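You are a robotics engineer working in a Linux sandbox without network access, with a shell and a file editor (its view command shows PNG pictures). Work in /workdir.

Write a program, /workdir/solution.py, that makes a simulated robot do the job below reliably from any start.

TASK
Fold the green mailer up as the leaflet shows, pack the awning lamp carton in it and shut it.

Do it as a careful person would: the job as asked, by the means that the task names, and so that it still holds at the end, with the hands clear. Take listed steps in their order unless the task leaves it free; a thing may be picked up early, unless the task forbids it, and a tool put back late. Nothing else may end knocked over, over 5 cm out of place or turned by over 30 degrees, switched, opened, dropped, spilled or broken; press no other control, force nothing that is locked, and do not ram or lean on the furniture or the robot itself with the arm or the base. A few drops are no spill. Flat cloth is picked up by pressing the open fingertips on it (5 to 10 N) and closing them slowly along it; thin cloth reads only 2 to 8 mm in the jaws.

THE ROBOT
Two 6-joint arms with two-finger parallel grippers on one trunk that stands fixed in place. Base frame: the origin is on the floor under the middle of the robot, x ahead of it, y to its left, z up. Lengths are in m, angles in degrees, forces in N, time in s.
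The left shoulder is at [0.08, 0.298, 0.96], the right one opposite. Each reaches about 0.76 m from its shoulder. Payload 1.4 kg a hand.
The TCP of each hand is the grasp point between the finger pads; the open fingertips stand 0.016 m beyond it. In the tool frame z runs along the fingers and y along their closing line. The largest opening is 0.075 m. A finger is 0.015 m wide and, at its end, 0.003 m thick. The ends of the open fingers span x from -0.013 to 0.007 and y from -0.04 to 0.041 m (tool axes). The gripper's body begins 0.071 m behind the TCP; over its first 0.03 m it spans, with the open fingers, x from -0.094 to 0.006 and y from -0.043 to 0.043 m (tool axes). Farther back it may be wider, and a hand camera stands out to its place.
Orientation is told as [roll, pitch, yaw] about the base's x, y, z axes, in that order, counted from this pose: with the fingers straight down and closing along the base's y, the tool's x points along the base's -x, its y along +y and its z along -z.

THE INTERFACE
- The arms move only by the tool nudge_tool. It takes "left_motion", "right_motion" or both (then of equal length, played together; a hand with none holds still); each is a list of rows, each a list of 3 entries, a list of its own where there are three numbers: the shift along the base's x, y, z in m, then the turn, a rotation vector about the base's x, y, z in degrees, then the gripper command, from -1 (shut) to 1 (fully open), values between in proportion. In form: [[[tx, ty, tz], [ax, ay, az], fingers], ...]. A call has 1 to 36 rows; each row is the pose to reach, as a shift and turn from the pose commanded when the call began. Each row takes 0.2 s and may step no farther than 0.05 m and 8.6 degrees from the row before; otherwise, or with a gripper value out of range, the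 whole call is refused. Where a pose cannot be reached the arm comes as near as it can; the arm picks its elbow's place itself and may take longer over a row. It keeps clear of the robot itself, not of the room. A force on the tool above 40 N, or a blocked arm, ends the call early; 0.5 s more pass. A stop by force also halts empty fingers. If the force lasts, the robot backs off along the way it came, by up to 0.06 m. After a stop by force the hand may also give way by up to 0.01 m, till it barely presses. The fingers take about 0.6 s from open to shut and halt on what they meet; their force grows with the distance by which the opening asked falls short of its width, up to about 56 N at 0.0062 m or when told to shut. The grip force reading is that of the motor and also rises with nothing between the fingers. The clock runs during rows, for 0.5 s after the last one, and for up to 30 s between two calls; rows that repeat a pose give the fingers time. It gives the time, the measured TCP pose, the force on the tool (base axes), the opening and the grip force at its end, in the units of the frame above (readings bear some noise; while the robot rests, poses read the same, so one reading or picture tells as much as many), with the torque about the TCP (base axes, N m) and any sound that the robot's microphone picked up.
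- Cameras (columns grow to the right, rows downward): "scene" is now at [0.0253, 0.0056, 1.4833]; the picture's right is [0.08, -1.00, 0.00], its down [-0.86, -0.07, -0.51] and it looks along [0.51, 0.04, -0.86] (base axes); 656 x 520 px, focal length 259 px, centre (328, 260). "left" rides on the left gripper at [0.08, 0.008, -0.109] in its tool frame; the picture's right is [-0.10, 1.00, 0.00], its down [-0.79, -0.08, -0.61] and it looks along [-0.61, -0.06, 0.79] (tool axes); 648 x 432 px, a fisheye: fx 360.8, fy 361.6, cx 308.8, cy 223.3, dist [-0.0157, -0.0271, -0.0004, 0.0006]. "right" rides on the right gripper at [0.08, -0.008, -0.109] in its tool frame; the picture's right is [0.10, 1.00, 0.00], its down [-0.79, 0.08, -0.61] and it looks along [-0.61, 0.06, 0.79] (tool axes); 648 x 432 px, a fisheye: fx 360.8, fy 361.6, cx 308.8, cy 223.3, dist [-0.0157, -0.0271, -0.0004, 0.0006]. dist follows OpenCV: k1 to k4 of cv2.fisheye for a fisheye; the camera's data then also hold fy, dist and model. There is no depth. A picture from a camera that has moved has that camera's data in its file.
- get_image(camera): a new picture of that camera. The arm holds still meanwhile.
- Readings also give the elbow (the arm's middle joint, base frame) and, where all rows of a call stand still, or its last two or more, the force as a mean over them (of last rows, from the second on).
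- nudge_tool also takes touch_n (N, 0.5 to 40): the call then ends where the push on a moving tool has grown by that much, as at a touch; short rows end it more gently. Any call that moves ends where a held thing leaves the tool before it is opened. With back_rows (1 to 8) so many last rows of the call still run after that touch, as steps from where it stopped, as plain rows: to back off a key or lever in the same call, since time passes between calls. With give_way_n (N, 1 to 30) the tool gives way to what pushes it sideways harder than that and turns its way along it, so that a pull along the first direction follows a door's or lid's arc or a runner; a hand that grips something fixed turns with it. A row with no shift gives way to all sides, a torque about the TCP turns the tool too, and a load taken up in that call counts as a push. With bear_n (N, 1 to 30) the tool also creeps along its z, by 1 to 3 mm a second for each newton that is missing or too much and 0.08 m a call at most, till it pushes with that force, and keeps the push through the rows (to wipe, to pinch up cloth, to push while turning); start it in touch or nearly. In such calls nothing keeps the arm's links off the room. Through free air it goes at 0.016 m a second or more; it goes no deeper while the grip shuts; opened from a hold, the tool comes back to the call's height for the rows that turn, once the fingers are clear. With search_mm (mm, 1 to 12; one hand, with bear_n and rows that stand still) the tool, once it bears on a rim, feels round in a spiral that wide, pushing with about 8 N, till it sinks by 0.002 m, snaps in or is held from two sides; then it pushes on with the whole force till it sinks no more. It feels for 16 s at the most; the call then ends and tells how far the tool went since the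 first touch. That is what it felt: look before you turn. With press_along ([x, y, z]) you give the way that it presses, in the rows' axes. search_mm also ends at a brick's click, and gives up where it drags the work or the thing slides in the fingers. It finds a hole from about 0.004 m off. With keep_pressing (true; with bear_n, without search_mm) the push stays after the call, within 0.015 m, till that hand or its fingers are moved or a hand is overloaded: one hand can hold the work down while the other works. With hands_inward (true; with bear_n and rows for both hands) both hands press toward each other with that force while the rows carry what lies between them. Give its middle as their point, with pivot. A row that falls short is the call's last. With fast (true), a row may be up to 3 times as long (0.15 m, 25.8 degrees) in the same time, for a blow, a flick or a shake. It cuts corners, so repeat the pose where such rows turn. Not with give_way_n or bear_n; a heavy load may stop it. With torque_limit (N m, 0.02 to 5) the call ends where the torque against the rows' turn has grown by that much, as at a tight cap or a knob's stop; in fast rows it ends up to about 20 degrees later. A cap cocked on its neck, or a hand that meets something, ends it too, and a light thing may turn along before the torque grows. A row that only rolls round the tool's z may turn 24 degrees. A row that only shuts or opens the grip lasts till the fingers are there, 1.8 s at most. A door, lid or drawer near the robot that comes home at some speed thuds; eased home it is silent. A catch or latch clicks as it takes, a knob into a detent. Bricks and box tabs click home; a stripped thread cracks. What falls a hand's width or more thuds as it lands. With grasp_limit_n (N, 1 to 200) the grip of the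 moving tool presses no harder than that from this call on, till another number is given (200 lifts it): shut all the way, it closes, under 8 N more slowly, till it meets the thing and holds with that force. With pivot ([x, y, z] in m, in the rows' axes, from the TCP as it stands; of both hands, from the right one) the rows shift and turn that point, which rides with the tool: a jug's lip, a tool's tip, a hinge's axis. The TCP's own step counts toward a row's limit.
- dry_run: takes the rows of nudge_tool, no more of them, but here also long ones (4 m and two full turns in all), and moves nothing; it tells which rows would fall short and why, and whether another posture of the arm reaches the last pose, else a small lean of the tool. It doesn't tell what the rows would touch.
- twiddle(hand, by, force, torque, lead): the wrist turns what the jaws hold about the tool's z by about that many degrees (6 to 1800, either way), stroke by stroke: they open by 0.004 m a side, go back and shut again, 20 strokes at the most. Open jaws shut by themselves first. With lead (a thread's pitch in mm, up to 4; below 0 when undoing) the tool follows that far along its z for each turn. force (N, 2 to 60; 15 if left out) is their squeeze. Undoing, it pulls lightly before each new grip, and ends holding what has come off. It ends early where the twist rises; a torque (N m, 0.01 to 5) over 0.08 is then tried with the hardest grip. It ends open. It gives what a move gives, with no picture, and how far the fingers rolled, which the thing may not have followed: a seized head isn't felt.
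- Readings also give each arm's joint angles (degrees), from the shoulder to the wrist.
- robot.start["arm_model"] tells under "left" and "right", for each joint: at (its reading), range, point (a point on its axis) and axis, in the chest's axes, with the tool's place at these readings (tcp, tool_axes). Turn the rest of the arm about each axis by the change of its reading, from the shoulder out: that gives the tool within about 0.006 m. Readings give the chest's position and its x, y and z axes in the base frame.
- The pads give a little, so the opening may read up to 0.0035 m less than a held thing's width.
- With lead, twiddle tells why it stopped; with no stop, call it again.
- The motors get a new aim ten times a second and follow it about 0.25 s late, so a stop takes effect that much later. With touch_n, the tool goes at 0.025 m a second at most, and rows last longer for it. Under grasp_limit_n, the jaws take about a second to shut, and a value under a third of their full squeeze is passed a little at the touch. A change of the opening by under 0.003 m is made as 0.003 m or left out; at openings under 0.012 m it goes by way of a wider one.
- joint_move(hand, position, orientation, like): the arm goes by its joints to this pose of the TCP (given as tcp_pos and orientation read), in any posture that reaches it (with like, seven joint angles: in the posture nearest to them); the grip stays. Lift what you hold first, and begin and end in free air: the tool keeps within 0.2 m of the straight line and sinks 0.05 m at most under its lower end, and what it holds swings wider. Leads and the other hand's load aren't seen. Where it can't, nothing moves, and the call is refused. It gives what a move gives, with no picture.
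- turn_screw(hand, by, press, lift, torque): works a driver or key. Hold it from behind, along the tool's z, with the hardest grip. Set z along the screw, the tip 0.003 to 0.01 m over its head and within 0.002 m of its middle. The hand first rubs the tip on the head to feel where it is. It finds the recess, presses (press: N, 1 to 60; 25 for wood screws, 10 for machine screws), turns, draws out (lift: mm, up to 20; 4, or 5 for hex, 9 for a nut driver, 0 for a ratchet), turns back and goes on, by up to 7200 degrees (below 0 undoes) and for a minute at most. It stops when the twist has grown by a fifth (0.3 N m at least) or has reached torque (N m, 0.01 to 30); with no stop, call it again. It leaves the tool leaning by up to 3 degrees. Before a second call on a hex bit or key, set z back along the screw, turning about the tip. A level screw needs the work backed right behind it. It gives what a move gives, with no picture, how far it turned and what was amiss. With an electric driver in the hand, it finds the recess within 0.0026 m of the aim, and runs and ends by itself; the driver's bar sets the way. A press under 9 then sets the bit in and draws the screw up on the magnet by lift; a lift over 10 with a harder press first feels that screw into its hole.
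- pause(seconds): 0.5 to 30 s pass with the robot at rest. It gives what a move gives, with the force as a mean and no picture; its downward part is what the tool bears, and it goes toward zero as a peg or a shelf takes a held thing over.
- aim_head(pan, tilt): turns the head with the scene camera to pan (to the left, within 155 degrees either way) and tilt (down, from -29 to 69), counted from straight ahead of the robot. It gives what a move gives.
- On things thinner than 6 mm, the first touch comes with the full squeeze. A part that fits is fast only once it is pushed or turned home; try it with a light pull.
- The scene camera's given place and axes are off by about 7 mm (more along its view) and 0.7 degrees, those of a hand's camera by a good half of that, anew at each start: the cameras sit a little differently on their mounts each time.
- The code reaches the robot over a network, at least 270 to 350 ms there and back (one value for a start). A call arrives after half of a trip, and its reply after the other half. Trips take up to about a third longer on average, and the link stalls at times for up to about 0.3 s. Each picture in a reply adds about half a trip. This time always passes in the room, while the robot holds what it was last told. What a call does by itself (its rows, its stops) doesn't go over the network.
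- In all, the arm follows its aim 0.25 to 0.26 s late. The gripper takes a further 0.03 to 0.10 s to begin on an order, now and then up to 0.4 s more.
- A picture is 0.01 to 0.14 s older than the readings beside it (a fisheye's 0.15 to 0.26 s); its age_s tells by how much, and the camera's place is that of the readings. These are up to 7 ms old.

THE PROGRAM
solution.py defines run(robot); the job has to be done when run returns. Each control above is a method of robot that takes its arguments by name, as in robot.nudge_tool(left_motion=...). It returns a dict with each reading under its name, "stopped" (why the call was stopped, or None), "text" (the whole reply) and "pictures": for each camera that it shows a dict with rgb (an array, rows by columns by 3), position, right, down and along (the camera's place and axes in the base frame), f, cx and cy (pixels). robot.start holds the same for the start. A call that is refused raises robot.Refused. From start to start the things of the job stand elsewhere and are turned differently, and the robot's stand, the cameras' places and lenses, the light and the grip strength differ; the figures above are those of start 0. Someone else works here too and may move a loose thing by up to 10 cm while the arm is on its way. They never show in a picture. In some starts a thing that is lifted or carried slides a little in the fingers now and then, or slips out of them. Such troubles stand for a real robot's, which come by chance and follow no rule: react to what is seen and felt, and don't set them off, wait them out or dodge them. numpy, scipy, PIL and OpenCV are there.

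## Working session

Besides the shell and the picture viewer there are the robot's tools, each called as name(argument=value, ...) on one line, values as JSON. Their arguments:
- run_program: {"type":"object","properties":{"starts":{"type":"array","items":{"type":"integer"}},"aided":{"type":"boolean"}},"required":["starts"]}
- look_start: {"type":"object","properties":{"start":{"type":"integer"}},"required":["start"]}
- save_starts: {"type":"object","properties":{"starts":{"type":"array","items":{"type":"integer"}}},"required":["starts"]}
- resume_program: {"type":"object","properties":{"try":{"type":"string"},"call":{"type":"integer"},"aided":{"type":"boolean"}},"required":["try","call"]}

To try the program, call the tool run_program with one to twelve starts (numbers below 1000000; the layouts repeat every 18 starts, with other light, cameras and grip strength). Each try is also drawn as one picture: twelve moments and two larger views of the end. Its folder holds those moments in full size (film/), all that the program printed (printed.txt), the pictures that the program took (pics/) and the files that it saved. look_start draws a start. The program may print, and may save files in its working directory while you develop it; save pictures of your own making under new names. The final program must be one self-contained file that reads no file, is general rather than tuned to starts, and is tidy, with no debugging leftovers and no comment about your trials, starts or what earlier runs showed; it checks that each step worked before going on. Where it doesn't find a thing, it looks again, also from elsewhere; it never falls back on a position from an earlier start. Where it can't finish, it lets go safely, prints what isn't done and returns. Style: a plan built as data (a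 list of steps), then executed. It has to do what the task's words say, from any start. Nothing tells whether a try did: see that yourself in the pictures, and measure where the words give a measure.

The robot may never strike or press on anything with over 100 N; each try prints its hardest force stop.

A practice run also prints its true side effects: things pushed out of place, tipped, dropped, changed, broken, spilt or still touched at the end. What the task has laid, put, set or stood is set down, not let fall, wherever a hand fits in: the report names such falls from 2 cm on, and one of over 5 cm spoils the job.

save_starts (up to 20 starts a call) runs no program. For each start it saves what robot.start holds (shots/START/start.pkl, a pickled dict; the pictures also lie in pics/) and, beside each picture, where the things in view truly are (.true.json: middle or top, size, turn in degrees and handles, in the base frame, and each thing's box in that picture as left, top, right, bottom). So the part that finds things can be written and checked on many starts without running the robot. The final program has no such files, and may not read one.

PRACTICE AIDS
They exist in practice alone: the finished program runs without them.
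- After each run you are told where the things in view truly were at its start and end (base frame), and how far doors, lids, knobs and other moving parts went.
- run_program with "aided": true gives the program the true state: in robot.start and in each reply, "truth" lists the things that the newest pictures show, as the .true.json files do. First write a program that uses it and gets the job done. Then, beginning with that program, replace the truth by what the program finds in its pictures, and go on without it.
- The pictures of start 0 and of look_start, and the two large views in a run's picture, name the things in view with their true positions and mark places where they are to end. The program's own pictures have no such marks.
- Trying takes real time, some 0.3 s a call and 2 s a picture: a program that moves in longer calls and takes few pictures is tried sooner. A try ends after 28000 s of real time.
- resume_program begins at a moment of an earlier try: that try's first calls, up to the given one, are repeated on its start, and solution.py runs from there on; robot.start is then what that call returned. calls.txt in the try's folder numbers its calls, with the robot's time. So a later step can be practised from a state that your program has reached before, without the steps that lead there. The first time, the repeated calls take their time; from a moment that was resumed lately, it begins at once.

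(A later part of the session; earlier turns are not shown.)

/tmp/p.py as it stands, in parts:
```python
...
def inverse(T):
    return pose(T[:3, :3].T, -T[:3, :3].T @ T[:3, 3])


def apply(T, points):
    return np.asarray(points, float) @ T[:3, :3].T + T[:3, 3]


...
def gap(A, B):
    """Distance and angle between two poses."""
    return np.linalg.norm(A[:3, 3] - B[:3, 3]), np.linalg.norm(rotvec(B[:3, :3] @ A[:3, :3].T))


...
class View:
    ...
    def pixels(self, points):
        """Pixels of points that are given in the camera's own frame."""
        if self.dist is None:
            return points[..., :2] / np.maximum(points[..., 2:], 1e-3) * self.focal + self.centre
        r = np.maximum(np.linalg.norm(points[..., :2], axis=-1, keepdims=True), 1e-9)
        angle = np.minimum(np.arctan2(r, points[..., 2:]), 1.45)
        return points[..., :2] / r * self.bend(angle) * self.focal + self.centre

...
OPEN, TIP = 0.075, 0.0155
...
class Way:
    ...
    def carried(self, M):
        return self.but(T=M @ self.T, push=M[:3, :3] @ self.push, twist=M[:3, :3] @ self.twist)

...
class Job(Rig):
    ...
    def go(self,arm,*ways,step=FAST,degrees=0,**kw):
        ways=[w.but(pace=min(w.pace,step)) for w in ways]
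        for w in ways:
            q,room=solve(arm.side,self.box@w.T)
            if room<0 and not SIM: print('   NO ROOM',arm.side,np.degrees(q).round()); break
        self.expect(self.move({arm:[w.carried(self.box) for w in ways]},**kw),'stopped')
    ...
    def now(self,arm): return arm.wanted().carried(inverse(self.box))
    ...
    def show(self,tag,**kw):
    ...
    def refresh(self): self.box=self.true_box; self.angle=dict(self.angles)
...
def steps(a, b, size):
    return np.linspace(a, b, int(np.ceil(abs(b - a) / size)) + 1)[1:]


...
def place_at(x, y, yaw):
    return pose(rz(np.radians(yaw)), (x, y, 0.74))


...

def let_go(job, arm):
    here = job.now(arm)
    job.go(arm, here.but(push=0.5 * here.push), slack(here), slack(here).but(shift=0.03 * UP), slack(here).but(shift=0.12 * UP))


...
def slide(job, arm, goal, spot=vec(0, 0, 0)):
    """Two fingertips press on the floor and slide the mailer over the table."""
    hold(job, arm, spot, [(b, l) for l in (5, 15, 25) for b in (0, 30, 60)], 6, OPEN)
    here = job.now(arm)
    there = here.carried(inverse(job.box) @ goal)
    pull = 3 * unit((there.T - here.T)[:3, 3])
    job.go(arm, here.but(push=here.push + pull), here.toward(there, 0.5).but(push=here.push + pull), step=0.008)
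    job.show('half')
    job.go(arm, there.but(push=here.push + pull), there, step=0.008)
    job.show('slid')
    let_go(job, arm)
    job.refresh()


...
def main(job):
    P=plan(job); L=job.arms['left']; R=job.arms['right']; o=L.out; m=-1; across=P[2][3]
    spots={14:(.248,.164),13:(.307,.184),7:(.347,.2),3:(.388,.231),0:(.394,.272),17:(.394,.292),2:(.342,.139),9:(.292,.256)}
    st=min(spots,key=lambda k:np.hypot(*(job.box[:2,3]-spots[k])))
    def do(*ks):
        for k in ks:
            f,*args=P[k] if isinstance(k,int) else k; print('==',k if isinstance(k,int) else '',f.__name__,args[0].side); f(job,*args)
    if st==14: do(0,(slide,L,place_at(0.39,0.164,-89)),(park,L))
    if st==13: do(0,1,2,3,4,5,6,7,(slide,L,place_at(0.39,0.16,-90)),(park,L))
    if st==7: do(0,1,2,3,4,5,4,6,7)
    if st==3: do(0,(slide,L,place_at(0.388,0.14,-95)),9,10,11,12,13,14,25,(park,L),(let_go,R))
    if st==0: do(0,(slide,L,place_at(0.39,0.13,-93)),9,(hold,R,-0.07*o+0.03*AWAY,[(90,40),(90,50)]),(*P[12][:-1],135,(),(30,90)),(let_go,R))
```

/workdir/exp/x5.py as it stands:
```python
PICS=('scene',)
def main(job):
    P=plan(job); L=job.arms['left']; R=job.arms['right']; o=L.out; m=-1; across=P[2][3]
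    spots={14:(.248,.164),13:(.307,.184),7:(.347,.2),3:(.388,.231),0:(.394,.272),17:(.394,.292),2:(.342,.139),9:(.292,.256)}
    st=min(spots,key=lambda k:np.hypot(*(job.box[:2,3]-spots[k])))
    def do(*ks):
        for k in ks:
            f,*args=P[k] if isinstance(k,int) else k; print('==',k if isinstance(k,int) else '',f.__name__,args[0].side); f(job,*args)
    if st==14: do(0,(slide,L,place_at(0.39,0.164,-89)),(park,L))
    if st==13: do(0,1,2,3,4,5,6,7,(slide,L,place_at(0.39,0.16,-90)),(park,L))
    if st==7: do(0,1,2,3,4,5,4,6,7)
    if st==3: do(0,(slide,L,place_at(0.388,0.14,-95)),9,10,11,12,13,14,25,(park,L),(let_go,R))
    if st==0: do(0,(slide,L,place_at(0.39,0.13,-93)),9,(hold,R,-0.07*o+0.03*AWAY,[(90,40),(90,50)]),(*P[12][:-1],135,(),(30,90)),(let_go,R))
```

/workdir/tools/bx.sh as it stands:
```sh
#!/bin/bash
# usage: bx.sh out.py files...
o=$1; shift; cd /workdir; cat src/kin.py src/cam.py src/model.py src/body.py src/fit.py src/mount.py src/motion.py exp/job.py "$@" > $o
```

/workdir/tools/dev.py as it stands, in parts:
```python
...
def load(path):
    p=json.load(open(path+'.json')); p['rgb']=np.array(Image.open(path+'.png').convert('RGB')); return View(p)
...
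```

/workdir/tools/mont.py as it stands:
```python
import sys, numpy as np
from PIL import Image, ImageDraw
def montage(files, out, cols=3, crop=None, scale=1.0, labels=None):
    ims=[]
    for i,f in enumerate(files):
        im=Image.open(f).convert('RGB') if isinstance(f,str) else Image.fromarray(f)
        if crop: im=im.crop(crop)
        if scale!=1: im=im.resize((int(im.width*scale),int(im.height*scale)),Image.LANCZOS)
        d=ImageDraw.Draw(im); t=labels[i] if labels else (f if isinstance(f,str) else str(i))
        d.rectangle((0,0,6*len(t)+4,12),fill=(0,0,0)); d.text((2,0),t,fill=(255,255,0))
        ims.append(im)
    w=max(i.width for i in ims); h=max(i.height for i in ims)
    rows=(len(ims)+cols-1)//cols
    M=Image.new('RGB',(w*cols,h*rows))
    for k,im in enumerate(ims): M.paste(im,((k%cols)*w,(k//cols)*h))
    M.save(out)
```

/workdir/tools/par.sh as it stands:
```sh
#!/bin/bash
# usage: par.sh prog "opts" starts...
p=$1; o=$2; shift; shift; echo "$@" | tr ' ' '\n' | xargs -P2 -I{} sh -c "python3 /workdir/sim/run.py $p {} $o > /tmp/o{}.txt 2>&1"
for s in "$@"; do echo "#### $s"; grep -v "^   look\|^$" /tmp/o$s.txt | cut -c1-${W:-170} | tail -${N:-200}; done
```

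```bash
cd /workdir; python3 - <<'E'
s=open('exp/steps.py').read()
a=s.index("    here = job.now(arm)\n    there = here.carried"); b=s.index("    let_go(job, arm)\n    job.refresh()")
s=s[:a]+'''    for _ in range(4):
        job.refresh()
        distance, angle = gap(job.box, goal)
        if distance < 0.006 and angle < 0.03:
            break
        here = job.now(arm)
        there = here.carried(inverse(job.box) @ goal)
        job.go(arm, there, step=0.008)
        job.show('slid')
'''+s[b:]
s=s.replace("for b in (0, 30, 60)], 6, OPEN)","for b in (0, 30, 60)], 4, OPEN)")
open('exp/steps.py','w').write(s)
E
sed -i 's/place_at(0.39,0.13,-93)/place_at(0.40,0.14,-95)/' exp/x5.py
tools/bx.sh /tmp/p.py exp/steps.py exp/m2.py exp/x5.py; N=24 tools/par.sh /tmp/p.py film=0 0 14; cp /tmp/p.py solution.py
```

```text
#### 0
== 0 park right
==  slide left
[4] holds 8s @394,272,-82 l[0,-1,4]w75 
[5] slid 12s @386,172,-77 l[19,8,5]w75 
[6] slid 14s @380,146,-76 l[32,17,5]w75 
[7] slid 16s @379,143,-76 l[44,23,5]w75 
[8] slid 17s @379,143,-76 l[58,25,4]w75 
== 9 pry left
   option 0 of 1 -0.036
   travel spare 0.0 [np.float64(0.069), np.float64(-0.036)]
[17] tilted 39s @372,141,-76 l[-37,-71,4]w2 
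[18] pried 42s @369,142,-76 l[-37,-102,77]w75 
[18] FAILED pry 42s @369,142,-76 l[-37,-102,77]w75 
sim 42 real 5 {'k': 1.18, 'mu_f': 0.78, 'mu_c': 0.46, 'sett': 0.56}
#### 14
== 0 park right
==  slide left
   option 2 of 9 0.018
[4] holds 9s @248,164,-89 l[0,0,4]w75 
[5] slid 14s @327,174,-91 l[1,19,8]w75 
[6] slid 16s @385,169,-93 l[4,31,7]w75 
[7] slid 17s @390,168,-93 l[6,34,7]w75 
[8] slid 18s @391,168,-93 l[7,36,6]w75 
==  park left
sim 23 real 3 {'k': 1.3, 'mu_f': 0.81, 'mu_c': 0.56, 'sett': 0.59}
```

```bash
cd /workdir; sed -i 's/for b in (0, 30, 60)\], 4, OPEN)/for b in (0, 30, 60)], 7, OPEN)/' exp/steps.py; python3 - <<'E'
s=open('exp/x5.py').read()
a=s.index("    if st==0:")
s=s[:a]+'''    if st==2: do(0,1,2,(*P[3][:-1],135,(),(30,60)),(let_go,R))
    if st==0: do(0,(slide,L,place_at(0.40,0.14,-95)),(park,L))
'''
open('exp/x5.py','w').write(s)
E
tools/bx.sh /tmp/p.py exp/steps.py exp/m2.py exp/x5.py; N=8 tools/par.sh /tmp/p.py film=0 2 3; cp /tmp/p.py solution.py
```

```text
#### 2
[16] swept 37s @342,135,-78 l[-77,93,32]w0 r[48,-17,6]w0 
[17] eased 39s @342,135,-78 l[-137,93,30]w0 r[48,-17,6]w0 LBE=70
[19] held 30 72s @342,135,-78 l[-76,91,32]w0 r[48,-16,6]w0 LBE=136
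[20] eased 73s @342,135,-78 l[-137,92,30]w0 r[48,-16,6]w0 LBE=70
[23] held 60 136s @343,134,-79 l[-77,91,33]w0 r[47,-16,6]w0 LBE=135
[24] left 139s @343,134,-79 l[-156,91,127]w0 r[47,-16,6]w0 LBE=70
==  let_go right
sim 141 real 15 {'k': 0.96, 'mu_f': 0.79, 'mu_c': 0.57, 'sett': 0.56}
#### 3
== 25 roll left
[48] over 122s @395,109,-92 l[-141,-28,60]w53 r[52,20,5]w0 front=83 LT=51 LI=51 RBE=0
[49] half 125s @393,106,-91 l[-148,-28,48]w40 r[50,20,5]w0 RFE=-45
[50] squeezed 128s @394,105,-91 l[-168,-26,42]w2 r[49,20,5]w0 LT=42 LI=60
[51] rolled 130s @391,104,-90 l[-119,-16,94]w35 r[48,20,5]w0 front=86 LT=39 LI=29
==  park left
==  let_go right
sim 135 real 27 {'k': 0.85, 'mu_f': 0.77, 'mu_c': 0.57, 'sett': 0.58}
```

run_program(starts=[0,2,3,13,14], aided=true)

```text
start 0: the program ran to its end; ended at 27 s after 15 calls; force stops 0; side effects: none; picture: runs/018_start0/film.png
truly, at the start (base frame, m): green mailer middle [0.394, 0.272, 0.741], turned -82.0 degrees; awning lamp carton middle [0.582, -0.269, 0.756], turned -59.0 degrees; green mailer inside top [0.398, 0.273, 0.743], turned -82.0 degrees; green mailer front wall middle [0.297, 0.259, 0.741], turned to 0.0 degrees (shut 90.0, open 0.0); green mailer left front ear middle [0.279, 0.393, 0.741], turned to -0.0 degrees (shut 90.0, open 0.0); green mailer right front ear middle [0.316, 0.125, 0.741], turned to -0.0 degrees (shut 90.0, open 0.0); green mailer left outer wall middle [0.374, 0.411, 0.741], turned to 0.0 degrees (shut 90.0, open 0.0); green mailer left wall top middle [0.37, 0.445, 0.741], turned to 0.0 degrees (shut 90.0, open 0.0); green mailer right outer wall middle [0.413, 0.134, 0.741], turned to 0.0 degrees (shut 90.0, open 0.0); green mailer back wall middle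 [0.491, 0.286, 0.741], turned to -0.0 degrees (shut 90.0, open 0.0); green mailer left inner wall middle [0.365, 0.479, 0.741], turned to 0.0 degrees (shut 90.0, open 0.0); green mailer right wall top middle [0.418, 0.099, 0.741], turned to 0.0 degrees (shut 90.0, open 0.0); green mailer left back ear middle [0.471, 0.419, 0.741], turned to 0.0 degrees (shut 90.0, open 0.0); green mailer right inner wall middle [0.422, 0.065, 0.741], turned to 0.0 degrees (shut 90.0, open 0.0); drill bit middle [0.515, -0.16, 0.743], turned -7.0 degrees; green mailer right back ear middle [0.508, 0.152, 0.741], turned to 0.0 degrees (shut 90.0, open 0.0)
truly, at the end (base frame, m): green mailer middle [0.381, 0.138, 0.742], turned -79.0 degrees; awning lamp carton middle [0.582, -0.269, 0.756], turned -59.0 degrees; green mailer inside top [0.385, 0.139, 0.743], turned -79.0 degrees; green mailer left inner wall middle [0.343, 0.344, 0.742], turned to -0.0 degrees (shut 90.0, open 0.0); green mailer left wall top middle [0.349, 0.31, 0.742], turned to 0.0 degrees (shut 90.0, open 0.0); green mailer left outer wall middle [0.355, 0.276, 0.742], turned to 0.0 degrees (shut 90.0, open 0.0); green mailer left front ear middle [0.261, 0.253, 0.742], turned to 0.0 degrees (shut 90.0, open 0.0); green mailer left back ear middle [0.451, 0.288, 0.742], turned to 0.0 degrees (shut 90.0, open 0.0); green mailer left lid wing middle [0.552, 0.292, 0.742], turned to 0.0 degrees (shut 90.0, open 0.0); green mailer front wall middle [0.285, 0.12, 0.742], turned to 0.0 degrees (shut 90.0, open 0.0); drill bit middle [0.515, -0.16, 0.743], turned -7.0 degrees; green mailer back wall middle [0.477, 0.156, 0.742], turned to 0.0 degrees (shut 90.0, open 0.0)
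truly, parts that move: green mailer front wall turns from 90 (shut) to 0 (open) degrees: 0 at the start, 0 to 0 on the way, 0 at the end; green mailer left front ear turns from 90 (shut) to 0 (open) degrees: -0 at the start, -0 to -0 on the way, 0 at the end; green mailer right front ear turns from 90 (shut) to 0 (open) degrees: -0 at the start, -0 to -0 on the way, 0 at the end; green mailer left outer wall turns from 90 (shut) to 0 (open) degrees: 0 at the start, 0 to 0 on the way, 0 at the end; green mailer left wall top turns from 90 (shut) to 0 (open) degrees: 0 at the start, 0 to 0 on the way, 0 at the end; green mailer right outer wall turns from 90 (shut) to 0 (open) degrees: 0 at the start, 0 to 0 on the way, 0 at the end; green mailer back wall turns from 90 (shut) to 0 (open) degrees: -0 at the start, -0 to -0 on the way, 0 at the end; green mailer left inner wall turns from 90 (shut) to 0 (open) degrees: 0 at the start, 0 to 0 on the way, -0 at the end

start 2: the program ran to its end; ended at 147 s after 35 calls; force stops 0; side effects: none; picture: runs/018_start2/film.png
truly, at the start (base frame, m): green mailer middle [0.342, 0.139, 0.741], turned -78.0 degrees; awning lamp carton middle [0.614, -0.012, 0.756], turned 179.0 degrees; green mailer inside top [0.346, 0.139, 0.743], turned -78.0 degrees; green mailer left outer wall middle [0.314, 0.276, 0.741], turned to 0.0 degrees (shut 90.0, open 0.0); green mailer left wall top middle [0.308, 0.31, 0.741], turned to 0.0 degrees (shut 90.0, open 0.0); green mailer left back ear middle [0.41, 0.29, 0.741], turned to 0.0 degrees (shut 90.0, open 0.0); green mailer left front ear middle [0.221, 0.251, 0.741], turned to -0.0 degrees (shut 90.0, open 0.0); green mailer left inner wall middle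 [0.301, 0.344, 0.741], turned to 0.0 degrees (shut 90.0, open 0.0); green mailer back wall middle [0.439, 0.158, 0.741], turned to -0.0 degrees (shut 90.0, open 0.0); green mailer front wall middle [0.247, 0.119, 0.741], turned to 0.0 degrees (shut 90.0, open 0.0); green mailer left lid wing middle [0.51, 0.296, 0.741], turned to 0.0 degrees (shut 90.0, open 0.0); green mailer lid middle [0.533, 0.177, 0.741], turned to -0.0 degrees (shut 90.0, open 0.0); green mailer right outer wall middle [0.37, 0.001, 0.741], turned to 0.0 degrees (shut 90.0, open 0.0); green mailer right back ear middle [0.464, 0.026, 0.741], turned to 0.0 degrees (shut 90.0, open 0.0); green mailer right front ear middle [0.274, -0.013, 0.741], turned to -0.0 degrees (shut 90.0, open 0.0); green mailer right wall top middle [0.377, -0.033, 0.741], turned to 0.0 degrees (shut 90.0, open 0.0)
truly, at the end (base frame, m): green mailer middle [0.342, 0.14, 0.742], turned -79.0 degrees; awning lamp carton middle [0.614, -0.012, 0.756], turned 179.0 degrees; green mailer inside top [0.346, 0.14, 0.743], turned -79.0 degrees; green mailer left back ear middle [0.416, 0.264, 0.771], turned to 84.3 degrees (shut 90.0, open 0.0); green mailer right outer wall middle [0.37, 0.002, 0.742], turned to 0.0 degrees (shut 90.0, open 0.0); green mailer left wall top middle [0.308, 0.311, 0.742], turned to -0.0 degrees (shut 90.0, open 0.0); green mailer left outer wall middle [0.315, 0.277, 0.742], turned to 0.0 degrees (shut 90.0, open 0.0); green mailer front wall middle [0.246, 0.12, 0.741], turned to 0.0 degrees (shut 90.0, open 0.0); green mailer left inner wall middle [0.301, 0.345, 0.742], turned to -0.0 degrees (shut 90.0, open 0.0); green mailer left lid wing middle [0.511, 0.296, 0.742], turned to 0.1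 degrees (shut 90.0, open 0.0); green mailer right front ear middle [0.274, -0.012, 0.742], turned to 0.0 degrees (shut 90.0, open 0.0); green mailer right wall top middle [0.377, -0.032, 0.742], turned to -0.0 degrees (shut 90.0, open 0.0); green mailer back wall middle [0.439, 0.159, 0.742], turned to -0.0 degrees (shut 90.0, open 0.0); green mailer right back ear middle [0.464, 0.026, 0.742], turned to 0.0 degrees (shut 90.0, open 0.0); green mailer right inner wall middle [0.384, -0.065, 0.742], turned to -0.0 degrees (shut 90.0, open 0.0); green mailer left front ear middle [0.221, 0.253, 0.741], turned to 0.0 degrees (shut 90.0, open 0.0)
truly, parts that move: green mailer left outer wall turns from 90 (shut) to 0 (open) degrees: 0 at the start, 0 to 0 on the way, 0 at the end; green mailer left wall top turns from 90 (shut) to 0 (open) degrees: 0 at the start, 0 to 0 on the way, -0 at the end; green mailer left back ear turns from 90 (shut) to 0 (open) degrees: 0 at the start, 0 to 141.5 on the way, 84.3 at the end; green mailer left front ear turns from 90 (shut) to 0 (open) degrees: -0 at the start, -0 to -0 on the way, 0 at the end; green mailer left inner wall turns from 90 (shut) to 0 (open) degrees: 0 at the start, 0 to 0 on the way, -0 at the end; green mailer back wall turns from 90 (shut) to 0 (open) degrees: -0 at the start, -0 to -0 on the way, -0 at the end; green mailer front wall turns from 90 (shut) to 0 (open) degrees: 0 at the start, 0 to 0 on the way, 0 at the end; green mailer left lid wing turns from 90 (shut) to 0 (open) degrees: 0 at the start, 0 to 0.1 on the way, 0.1 at the end

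start 3: the program ran to its end; ended at 151 s after 77 calls; force stops 0; side effects: none; picture: runs/018_start3/film.png
truly, at the start (base frame, m): green mailer middle [0.388, 0.231, 0.741], turned -101.0 degrees; awning lamp carton middle [0.63, -0.025, 0.756], turned -13.0 degrees; green mailer inside top [0.392, 0.23, 0.743], turned -101.0 degrees; green mailer left front ear middle [0.318, 0.381, 0.741], turned to -0.0 degrees (shut 90.0, open 0.0); green mailer left outer wall middle [0.414, 0.369, 0.741], turned to 0.0 degrees (shut 90.0, open 0.0); green mailer left wall top middle [0.42, 0.403, 0.741], turned to 0.0 degrees (shut 90.0, open 0.0); green mailer left inner wall middle [0.426, 0.437, 0.741], turned to 0.0 degrees (shut 90.0, open 0.0); green mailer front wall middle [0.292, 0.249, 0.741], turned to 0.0 degrees (shut 90.0, open 0.0); green mailer left back ear middle [0.508, 0.346, 0.741], turned to 0.0 degrees (shut 90.0, open 0.0); green mailer back wall middle [0.484, 0.213, 0.741], turned to -0.0 degrees (shut 90.0, open 0.0); green mailer left lid wing middle [0.603, 0.314, 0.741], turned to 0.0 degrees (shut 90.0, open 0.0); drill bit middle [0.515, -0.16, 0.743], turned -7.0 degrees; green mailer right front ear middle [0.268, 0.116, 0.741], turned to -0.0 degrees (shut 90.0, open 0.0); green mailer lid middle [0.579, 0.195, 0.741], turned to -0.0 degrees (shut 90.0, open 0.0); green mailer right outer wall middle [0.362, 0.093, 0.741], turned to 0.0 degrees (shut 90.0, open 0.0); green mailer right back ear middle [0.458, 0.081, 0.741], turned to 0.0 degrees (shut 90.0, open 0.0)
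truly, at the end (base frame, m): green mailer middle [0.381, 0.137, 0.741], turned -91.0 degrees; awning lamp carton middle [0.632, -0.042, 0.756], turned 0.0 degrees; green mailer inside top [0.385, 0.137, 0.743], turned -91.0 degrees; green mailer right outer wall middle [0.38, -0.003, 0.742], turned to 0.0 degrees (shut 90.0, open 0.0); green mailer back wall middle [0.479, 0.136, 0.741], turned to -0.0 degrees (shut 90.0, open 0.0); green mailer right back ear middle [0.476, 0.001, 0.742], turned to 0.1 degrees (shut 90.0, open 0.0); green mailer right wall top middle [0.379, -0.038, 0.742], turned to -0.0 degrees (shut 90.0, open 0.0); green mailer front wall middle [0.285, 0.138, 0.751], turned to 17.6 degrees (shut 90.0, open 0.0); green mailer right front ear middle [0.284, 0.003, 0.751], turned to 0.0 degrees (shut 90.0, open 0.0); green mailer right inner wall middle [0.379, -0.072, 0.742], turned to -0.0 degrees (shut 90.0, open 0.0); green mailer lid middle [0.575, 0.135, 0.741], turned to 0.0 degrees (shut 90.0, open 0.0); green mailer right lid wing middle [0.576, 0.015, 0.742], turned to 0.2 degrees (shut 90.0, open 0.0); green mailer left outer wall middle [0.382, 0.277, 0.742], turned to 0.1 degrees (shut 90.0, open 0.0); green mailer left back ear middle [0.479, 0.271, 0.742], turned to 0.0 degrees (shut 90.0, open 0.0); green mailer left front ear middle [0.287, 0.273, 0.751], turned to 0.0 degrees (shut 90.0, open 0.0); green mailer left inner wall middle [0.383, 0.346, 0.749], turned to 14.1 degrees (shut 90.0, open 0.0)
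truly, parts that move: green mailer left front ear turns from 90 (shut) to 0 (open) degrees: -0 at the start, -0 to -0 on the way, 0 at the end; green mailer left outer wall turns from 90 (shut) to 0 (open) degrees: 0 at the start, -0.1 to 0.1 on the way, 0.1 at the end; green mailer left wall top turns from 90 (shut) to 0 (open) degrees: 0 at the start, -0.7 to 2.6 on the way, -0.7 at the end; green mailer left inner wall turns from 90 (shut) to 0 (open) degrees: 0 at the start, 0 to 38.9 on the way, 14.1 at the end; green mailer front wall turns from 90 (shut) to 0 (open) degrees: 0 at the start, 0 to 42 on the way, 17.6 at the end; green mailer left back ear turns from 90 (shut) to 0 (open) degrees: 0 at the start, 0 to 0 on the way, 0 at the end; green mailer back wall turns from 90 (shut) to 0 (open) degrees: -0 at the start, -0 to -0 on the way, -0 at the end; green mailer left lid wing turns from 90 (shut) to 0 (open) degrees: 0 at the start, 0 to 0 on the way, 0 at the end

start 13: the program ran to its end; ended at 108 s after 55 calls; force stops 0; side effects: none; picture: runs/018_start13/film.png
truly, at the start (base frame, m): green mailer middle [0.307, 0.184, 0.741], turned -85.0 degrees; awning lamp carton middle [0.704, -0.133, 0.756], turned 59.0 degrees; green mailer inside top [0.311, 0.184, 0.743], turned -85.0 degrees; green mailer front wall middle [0.21, 0.175, 0.741], turned to 0.0 degrees (shut 90.0, open 0.0); green mailer back wall middle [0.405, 0.192, 0.741], turned to -0.0 degrees (shut 90.0, open 0.0); green mailer right outer wall middle [0.319, 0.044, 0.741], turned to 0.0 degrees (shut 90.0, open 0.0); green mailer left outer wall middle [0.295, 0.323, 0.741], turned to 0.0 degrees (shut 90.0, open 0.0); green mailer right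 front ear middle [0.223, 0.041, 0.741], turned to -0.0 degrees (shut 90.0, open 0.0); green mailer left front ear middle [0.199, 0.31, 0.741], turned to -0.0 degrees (shut 90.0, open 0.0); green mailer right wall top middle [0.322, 0.01, 0.741], turned to 0.0 degrees (shut 90.0, open 0.0); green mailer left wall top middle [0.292, 0.358, 0.741], turned to 0.0 degrees (shut 90.0, open 0.0); green mailer right back ear middle [0.415, 0.058, 0.741], turned to 0.0 degrees (shut 90.0, open 0.0); green mailer left back ear middle [0.392, 0.326, 0.741], turned to 0.0 degrees (shut 90.0, open 0.0); green mailer right inner wall middle [0.325, -0.025, 0.741], turned to 0.0 degrees (shut 90.0, open 0.0); green mailer left inner wall middle [0.289, 0.392, 0.741], turned to 0.0 degrees (shut 90.0, open 0.0); green mailer lid middle [0.501, 0.201, 0.741], turned to -0.0 degrees (shut 90.0, open 0.0)
truly, at the end (base frame, m): green mailer middle [0.393, 0.158, 0.742], turned -87.0 degrees; awning lamp carton middle [0.704, -0.133, 0.756], turned 59.0 degrees; green mailer inside top [0.397, 0.158, 0.743], turned -87.0 degrees; green mailer left inner wall middle [0.381, 0.366, 0.742], turned to -0.0 degrees (shut 90.0, open 0.0); green mailer left wall top middle [0.383, 0.332, 0.742], turned to -0.0 degrees (shut 90.0, open 0.0); green mailer left front ear middle [0.289, 0.287, 0.742], turned to 0.0 degrees (shut 90.0, open 0.0); green mailer left outer wall middle [0.385, 0.297, 0.742], turned to 0.0 degrees (shut 90.0, open 0.0); green mailer left back ear middle [0.462, 0.275, 0.782], turned to 74.3 degrees (shut 90.0, open 0.0); green mailer left lid wing middle [0.559, 0.288, 0.815], turned to 0.1 degrees (shut 90.0, open 0.0); green mailer front wall middle [0.296, 0.152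, 0.742], turned to 0.0 degrees (shut 90.0, open 0.0); green mailer back wall middle [0.486, 0.163, 0.76], turned to 34.9 degrees (shut 90.0, open 0.0); green mailer lid middle [0.565, 0.167, 0.814], turned to -0.6 degrees (shut 90.0, open 0.0); drill bit middle [0.465, -0.11, 0.743], turned -7.0 degrees
truly, parts that move: green mailer front wall turns from 90 (shut) to 0 (open) degrees: 0 at the start, 0 to 0 on the way, 0 at the end; green mailer back wall turns from 90 (shut) to 0 (open) degrees: -0 at the start, -0 to 91.5 on the way, 34.9 at the end; green mailer right outer wall turns from 90 (shut) to 0 (open) degrees: 0 at the start, 0 to 0 on the way, 0 at the end; green mailer left outer wall turns from 90 (shut) to 0 (open) degrees: 0 at the start, 0 to 0 on the way, 0 at the end; green mailer right front ear turns from 90 (shut) to 0 (open) degrees: -0 at the start, -0 to -0 on the way, 0 at the end; green mailer left front ear turns from 90 (shut) to 0 (open) degrees: -0 at the start, -0 to -0 on the way, 0 at the end; green mailer right wall top turns from 90 (shut) to 0 (open) degrees: 0 at the start, 0 to 0 on the way, -0 at the end; green mailer left wall top turns from 90 (shut) to 0 (open) degrees: 0 at the start, 0 to 0 on the way, -0 at the end

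start 14: the program ran to its end; ended at 28 s after 15 calls; force stops 0; side effects: none; picture: runs/018_start14/film.png
truly, at the start (base frame, m): green mailer middle [0.248, 0.164, 0.741], turned -89.0 degrees; awning lamp carton middle [0.602, -0.141, 0.756], turned 173.0 degrees; green mailer inside top [0.252, 0.164, 0.743], turned -89.0 degrees; green mailer left back ear middle [0.343, 0.3, 0.741], turned to 0.0 degrees (shut 90.0, open 0.0); green mailer back wall middle [0.346, 0.166, 0.741], turned to -0.0 degrees (shut 90.0, open 0.0); green mailer left outer wall middle [0.246, 0.304, 0.741], turned to 0.0 degrees (shut 90.0, open 0.0); green mailer left wall top middle [0.246, 0.339, 0.741], turned to 0.0 degrees (shut 90.0, open 0.0); green mailer left lid wing middle [0.442, 0.287, 0.741], turned to 0.0 degrees (shut 90.0, open 0.0); green mailer lid middle [0.442, 0.167, 0.741], turned to -0.0 degrees (shut 90.0, open 0.0); green mailer left inner wall middle [0.245, 0.374, 0.741], turned to 0.0 degrees (shut 90.0, open 0.0); green mailer left front ear middle [0.15, 0.298, 0.741], turned to -0.0 degrees (shut 90.0, open 0.0); green mailer front wall middle [0.15, 0.163, 0.741], turned to 0.0 degrees (shut 90.0, open 0.0); green mailer right back ear middle [0.346, 0.031, 0.741], turned to 0.0 degrees (shut 90.0, open 0.0); green mailer right outer wall middle [0.25, 0.024, 0.741], turned to 0.0 degrees (shut 90.0, open 0.0); green mailer tuck flap middle [0.535, 0.168, 0.741], turned to -0.0 degrees (shut 90.0, open 0.0); green mailer right lid wing middle [0.446, 0.046, 0.741], turned to 0.0 degrees (shut 90.0, open 0.0)
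truly, at the end (base frame, m): green mailer middle [0.4, 0.159, 0.742], turned -86.0 degrees; awning lamp carton middle [0.602, -0.141, 0.756], turned 173.0 degrees; green mailer inside top [0.404, 0.16, 0.743], turned -86.0 degrees; green mailer left inner wall middle [0.387, 0.368, 0.742], turned to 0.0 degrees (shut 90.0, open 0.0); green mailer left wall top middle [0.389, 0.334, 0.742], turned to -0.0 degrees (shut 90.0, open 0.0); green mailer left front ear middle [0.295, 0.288, 0.742], turned to 0.0 degrees (shut 90.0, open 0.0); green mailer left outer wall middle [0.391, 0.299, 0.742], turned to 0.0 degrees (shut 90.0, open 0.0); green mailer left back ear middle [0.488, 0.3, 0.742], turned to 0.1 degrees (shut 90.0, open 0.0); green mailer front wall middle [0.303, 0.153, 0.742], turned to -0.0 degrees (shut 90.0, open 0.0); green mailer left lid wing middle [0.588, 0.292, 0.742], turned to 0.1 degrees (shut 90.0, open 0.0); drill bit middle [0.415, -0.11, 0.743], turned -7.0 degrees; green mailer back wall middle [0.498, 0.166, 0.742], turned to -0.0 degrees (shut 90.0, open 0.0)
truly, parts that move: green mailer left back ear turns from 90 (shut) to 0 (open) degrees: 0 at the start, 0 to 0.1 on the way, 0.1 at the end; green mailer back wall turns from 90 (shut) to 0 (open) degrees: -0 at the start, -0 to -0 on the way, -0 at the end; green mailer left outer wall turns from 90 (shut) to 0 (open) degrees: 0 at the start, 0 to 0.1 on the way, 0 at the end; green mailer left wall top turns from 90 (shut) to 0 (open) degrees: 0 at the start, 0 to 0 on the way, -0 at the end; green mailer left lid wing turns from 90 (shut) to 0 (open) degrees: 0 at the start, 0 to 0.1 on the way, 0.1 at the end; green mailer lid turns from 90 (shut) to 0 (open) degrees: -0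 at the start, -0 to -0 on the way, 0 at the end; green mailer left inner wall turns from 90 (shut) to 0 (open) degrees: 0 at the start, 0 to 0 on the way, 0 at the end; green mailer left front ear turns from 90 (shut) to 0 (open) degrees: -0 at the start, -0 to -0 on the way, 0 at the end
```

```bash
cd /workdir; for s in 14 0 2 13 3; do echo "### $s"; grep -v "^$" runs/018_start$s/log.txt | cut -c1-200 | sed 's/   look/ lk/'; done
```

```text
### 14
== 0 park right
==  slide left
   option 2 of 9 0.018
 lk left 161 0.36 [-1.9 -2.5  2.2 -3.2 -0.8  0.1] moved [ 7.2 -0.1  1. ]
[5] holds 10s @248,164,-89 l[-1,-1,7]w75 
[7] slid 15s @304,179,-89 l[4,13,18]w74 
[9] slid 18s @361,174,-87 l[10,46,19]w74 
[11] slid 21s @383,167,-87 l[12,54,19]w74 
[13] slid 22s @392,164,-87 l[16,61,18]w74 
==  park left
real 119
### 0
== 0 park right
==  slide left
 lk left 204 0.45 [ 0.4 -4.1  5.1 -5.9  1.4 -0.9] moved [3.  1.  2.4]
[5] holds 9s @394,272,-82 l[-1,0,10]w75 
[7] slid 14s @392,180,-80 l[12,13,15]w74 
[9] slid 16s @383,140,-79 l[21,21,15]w74 
[11] slid 18s @382,139,-79 l[32,28,15]w74 
[13] slid 20s @382,139,-79 l[43,34,15]w75 
==  park left
real 101
### 2
== 0 park right
== 1 pry left
 lk left 146 0.49 [ 0.6  0.4 -0.7  1.5  0.9 -0. ] moved [-1.7 -2.6  1.1]
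 lk left 128 0.59 [ 1.   0.5 -0.8  1.2  1.1  0. ] moved [-1.2  2.3 -0.3]
[8] tilted 14s @342,140,-79 l[-128,88,22]w55 LBE=42
[10] pried 16s @342,140,-79 l[-149,89,72]w75 LBE=17
== 2 hold right
 lk right 177 0.35 [ 1.1 -0.4  0.5 -2.2  1.9 -0.9] moved [-7.   3.7  1.8]
[14] holds 27s @342,140,-79 l[-144,89,71]w75 r[51,-15,6]w0 
==  sweep left
 lk left 140 0.74 [ 0.1  0.6 -1.8  1.8  1.2 -0. ] moved [4.6 3.3 2.7]
[18] started 34s @342,139,-79 l[-151,91,15]w0 r[50,-15,6]w0 LBE=30
[20] sweep 39s @342,139,-79 l[-78,90,30]w0 r[50,-15,6]w0 LBE=135
[21] swept 39s @342,139,-79 l[-78,90,30]w0 r[50,-15,6]w0 
[23] eased 41s @342,140,-79 l[-138,93,31]w0 r[51,-15,6]w0 LBE=72
[26] held 30 75s @342,140,-79 l[-73,89,28]w0 r[50,-16,6]w0 LBE=141
[28] eased 77s @342,140,-79 l[-137,93,31]w0 r[50,-16,6]w0 LBE=84
[32] held 60 141s @342,140,-79 l[-73,89,29]w0 r[50,-16,6]w0 LBE=142
[34] left 144s @342,140,-79 l[-155,94,124]w0 r[50,-16,6]w0 LBE=84
==  let_go right
real 575
### 13
== 0 park right
== 1 pry left
 lk left 150 0.5 [ 0.8  0.1 -0.5  0.4  2.1  0. ] moved [1.4 0.9 1.3]
 lk left 141 0.57 [ 1.   0.1 -0.5  0.4  2.2 -0.1] moved [-1.   1.   0.4]
[8] tilted 14s @307,185,-85 l[-125,92,20]w59 LBE=42
[10] pried 17s @307,185,-85 l[-147,91,74]w75 LBE=16
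== 2 hold right
 lk right 193 0.43 [-1.5  0.8 -0.   2.5  0.8  0.6] moved [18.2  4.7 -8.5]
[14] holds 26s @307,185,-85 l[-143,90,72]w75 r[49,-19,4]w0 
== 3 sweep left
 lk left 143 0.42 [ 0.4  0.1 -0.7  0.7  2.5 -0.3] moved [4.4 1.2 1.5]
[18] started 35s @307,185,-85 l[-150,93,13]w0 r[49,-20,4]w0 LBE=31
[20] sweep 40s @307,185,-85 l[-67,90,11]w0 r[49,-20,4]w0 LBE=172
[21] swept 40s @307,185,-85 l[-67,90,11]w0 r[49,-20,4]w0 
[23] left 44s @307,185,-85 l[-143,93,130]w0 r[49,-20,4]w0 LBE=94
== 4 raise_back left
   option 68 of 135 0.011
   stroke (70, 60, 16)
 lk left 125 0.64 [ 0.6  0.2 -0.8  0.7  1.7 -0.4] moved [-3.5  0.5 -0.3]
[26] pinched 53s @307,185,-85 l[-102,92,35]w2 r[49,-20,4]w0 
[28] stands 57s @307,185,-85 l[-124,50,38]w2 r[49,-20,4]w0 back=71 LBE=60
[31] let go 62s @310,185,-86 l[-152,67,113]w30 r[49,-21,4]w0 back=28 LBE=74
== 5 raise_back left
   option 11 of 135 0.008
   stroke (91, 60, 40)
 lk left 127 0.52 [ 1.   0.3 -1.   1.   2.  -0.4] moved [-1.1  0.1  0.5]
[34] pinched 70s @310,185,-86 l[-114,73,42]w2 r[49,-21,4]w0 
[36] stands 73s @310,185,-86 l[-124,39,29]w2 r[49,-21,4]w0 back=92 LBE=60
[39] let go 79s @310,185,-87 l[-139,66,118]w30 r[49,-20,4]w0 back=39 LBE=74
== 6 let_go right
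== 7 park right
==  slide left
 lk left 132 0.73 [ 1.2  0.6 -0.6  0.9  1.3  0.7] moved [-4.8 -1.3 -2.9]
[45] holds 93s @310,185,-87 l[2,-3,3]w75 
[47] slid 96s @344,169,-84 l[2,7,1]w75 back=36
[49] slid 99s @378,159,-85 l[6,18,1]w75 
[51] slid 101s @389,158,-86 l[8,18,1]w75 
[53] slid 102s @392,158,-87 l[8,19,1]w75 
==  park left
real 420
### 3
== 0 park right
==  slide left
 lk left 205 0.52 [ 0.   0.4 -0.8  1.2 -0.9 -0.1] moved [-2.7 -1.1  1.4]
[5] holds 9s @388,231,-101 l[4,-1,3]w75 
[7] slid 12s @383,179,-96 l[17,0,7]w74 
[9] slid 15s @383,152,-92 l[25,2,7]w74 
[11] slid 17s @382,143,-91 l[28,5,7]w74 
[13] slid 18s @382,140,-91 l[29,7,7]w74 
== 9 pry left
 lk left 109 0.45 [ 0.5  0.8 -1.   1.  -1.5 -0.5] moved [-3.3  2.9 -1.6]
 lk left 102 0.49 [ 0.5  0.7 -1.2  1.3 -1.8 -0.2] moved [-0.5  0.8  0.7]
[21] tilted 36s @380,136,-90 l[-44,-89,19]w60 front=42
[23] pried 39s @380,136,-90 l[-42,-111,78]w75 front=16
== 10 pry left
 lk left 155 0.64 [-0.4  0.5 -0.7  1.2 -0.7 -0.8] moved [ 8.8 -0.9  0.1]
 lk left 143 0.69 [-0.4  0.2 -0.7  1.  -0.7 -1.2] moved [0.4 1.4 1.2]
[30] tilted 53s @380,137,-90 l[-195,-3,22]w55 LT=3 LI=39
[32] pried 56s @380,137,-90 l[-221,-2,76]w75 LT=-1 LI=14
== 11 hold right
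 lk right 178 0.37 [ 0.5 -0.8  1.1 -1.7  1.7  1.2] moved [-1.6  1.9  1.8]
[36] holds 64s @380,137,-90 l[-216,-2,76]w75 r[58,18,6]w0 
== 12 sweep left
   option 4 of 5 0.003
   travel spare 0.0 [np.float64(0.063), np.float64(0.003)]
   TEXT 37 left hand out of reach, approached as far as the arm can: row 17 (row 17: the arm would meet the robot's body; short by 0.01 m and 4.0 degrees)
 lk left 96 0.47 [-0.2  0.5 -0.8  1.7 -1.6 -1.2] moved [-4.6 -1.5 -1.7]
[40] started 74s @380,137,-90 l[-50,-129,22]w0 r[58,18,6]w0 front=19
[42] sweep 79s @381,137,-91 l[-50,-25,21]w0 r[58,19,6]w0 
   settle 7.8 mm 6.9 + 6.5 N
[44] swept 81s @381,137,-91 l[-55,-26,13]w0 r[58,19,6]w0 
[46] left 85s @381,137,-91 l[-50,-80,158]w0 r[58,19,6]w0 
== 13 sweep left
   TEXT 47 left hand out of reach, approached as far as the arm can: row 31 (row 31: joint 6 at its end (1 is at the shoulder); short by 0.01 m and 1.0 degrees)
 lk left 173 0.68 [-0.3  1.3 -1.2  1.  -0.1 -0.2] moved [ 3.1  6.7 -0.5]
   TEXT 49 left hand out of reach, approached as far as the arm can: row 15 (row 15: joint 6 at its end (1 is at the shoulder); short by 0.004 m and 0.0 degrees)
[50] started 97s @381,137,-91 l[-198,-127,28]w0 r[57,19,6]w0 
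[52] sweep 103s @381,137,-91 l[-55,-100,49]w0 r[57,19,6]w0 
   settle 13.1 mm 1.8 + 6.4 N
[54] swept 105s @381,137,-91 l[-57,-120,41]w0 r[57,19,6]w0 
[56] left 109s @381,137,-91 l[-139,-82,168]w0 r[57,19,6]w0 
== 14 sweep left
 lk left 181 0.38 [-0.6  0.9 -1.8  1.2 -0.3 -0.8] moved [-0.1  3.1  3.9]
[60] started 118s @381,137,-91 l[-187,-34,28]w0 r[57,19,6]w0 
[62] sweep 122s @381,137,-91 l[-93,-33,74]w0 r[57,19,6]w0 
[63] swept 122s @381,137,-91 l[-93,-33,74]w0 r[57,19,6]w0 
[65] left 126s @381,137,-91 l[-190,-32,120]w0 r[57,18,6]w0 
== 25 roll left
   travel spare 0.0 [np.float64(0.082), np.float64(-0.019)]
 lk left 226 0.52 [-0.4  1.  -2.1  1.1 -0.1 -0.7] moved [-1.9  1.5 -0.4]
[69] over 135s @381,137,-91 l[-75,-35,79]w52 r[57,18,6]w0 
[71] half 139s @381,137,-91 l[-82,-32,59]w38 r[57,18,6]w0 
[73] squeezed 143s @381,137,-91 l[-97,-31,44]w0 r[57,18,6]w0 
[75] rolled 145s @381,137,-91 l[-95,-22,116]w35 r[57,18,6]w0 
==  park left
==  let_go right
real 554
```

View /workdir/runs/018_start14/film.png

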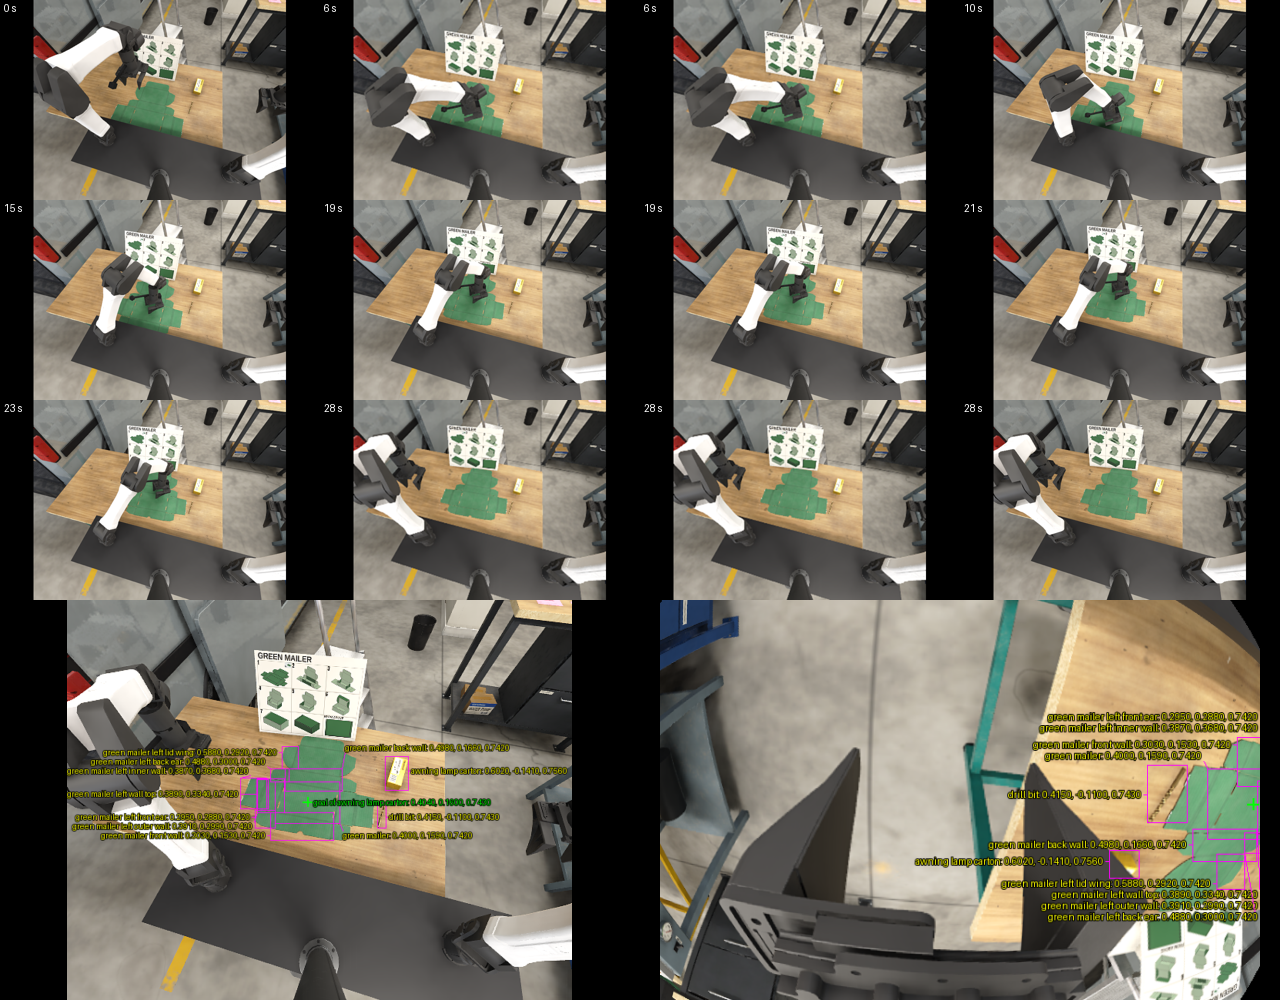

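```bash
cd /workdir
cat > /tmp/top.py <<'E'
import sys; sys.path.insert(0,'/workdir/tools')
from dev import *
ims=[]
for i in range(18):
    V=load(f'/workdir/shots/{i}/pics/000_scene'); X,Y=np.meshgrid(np.arange(0.95,0.05,-0.004),np.arange(0.75,-0.55,-0.004),indexing='ij')
    px=V.pixels(apply(inverse(V.T),np.dstack([X,Y,X*0+0.74]))).astype(np.float32); im=cv2.remap(V.rgb,px[...,0],px[...,1],cv2.INTER_LINEAR)
    def P(x,y): return (int((0.75-y)/0.004),int((0.95-x)/0.004))
    for x in (0.158,0.72): cv2.line(im,P(x,.75),P(x,-.55),(255,0,0),1)
    cv2.line(im,P(.05,0),P(.95,0),(0,0,255),1)
    ims.append(im)
montage(ims,'/workdir/out/top.png',cols=4,labels=[str(i) for i in range(18)])
E
python3 /tmp/top.py
```

```text
(no output)
```

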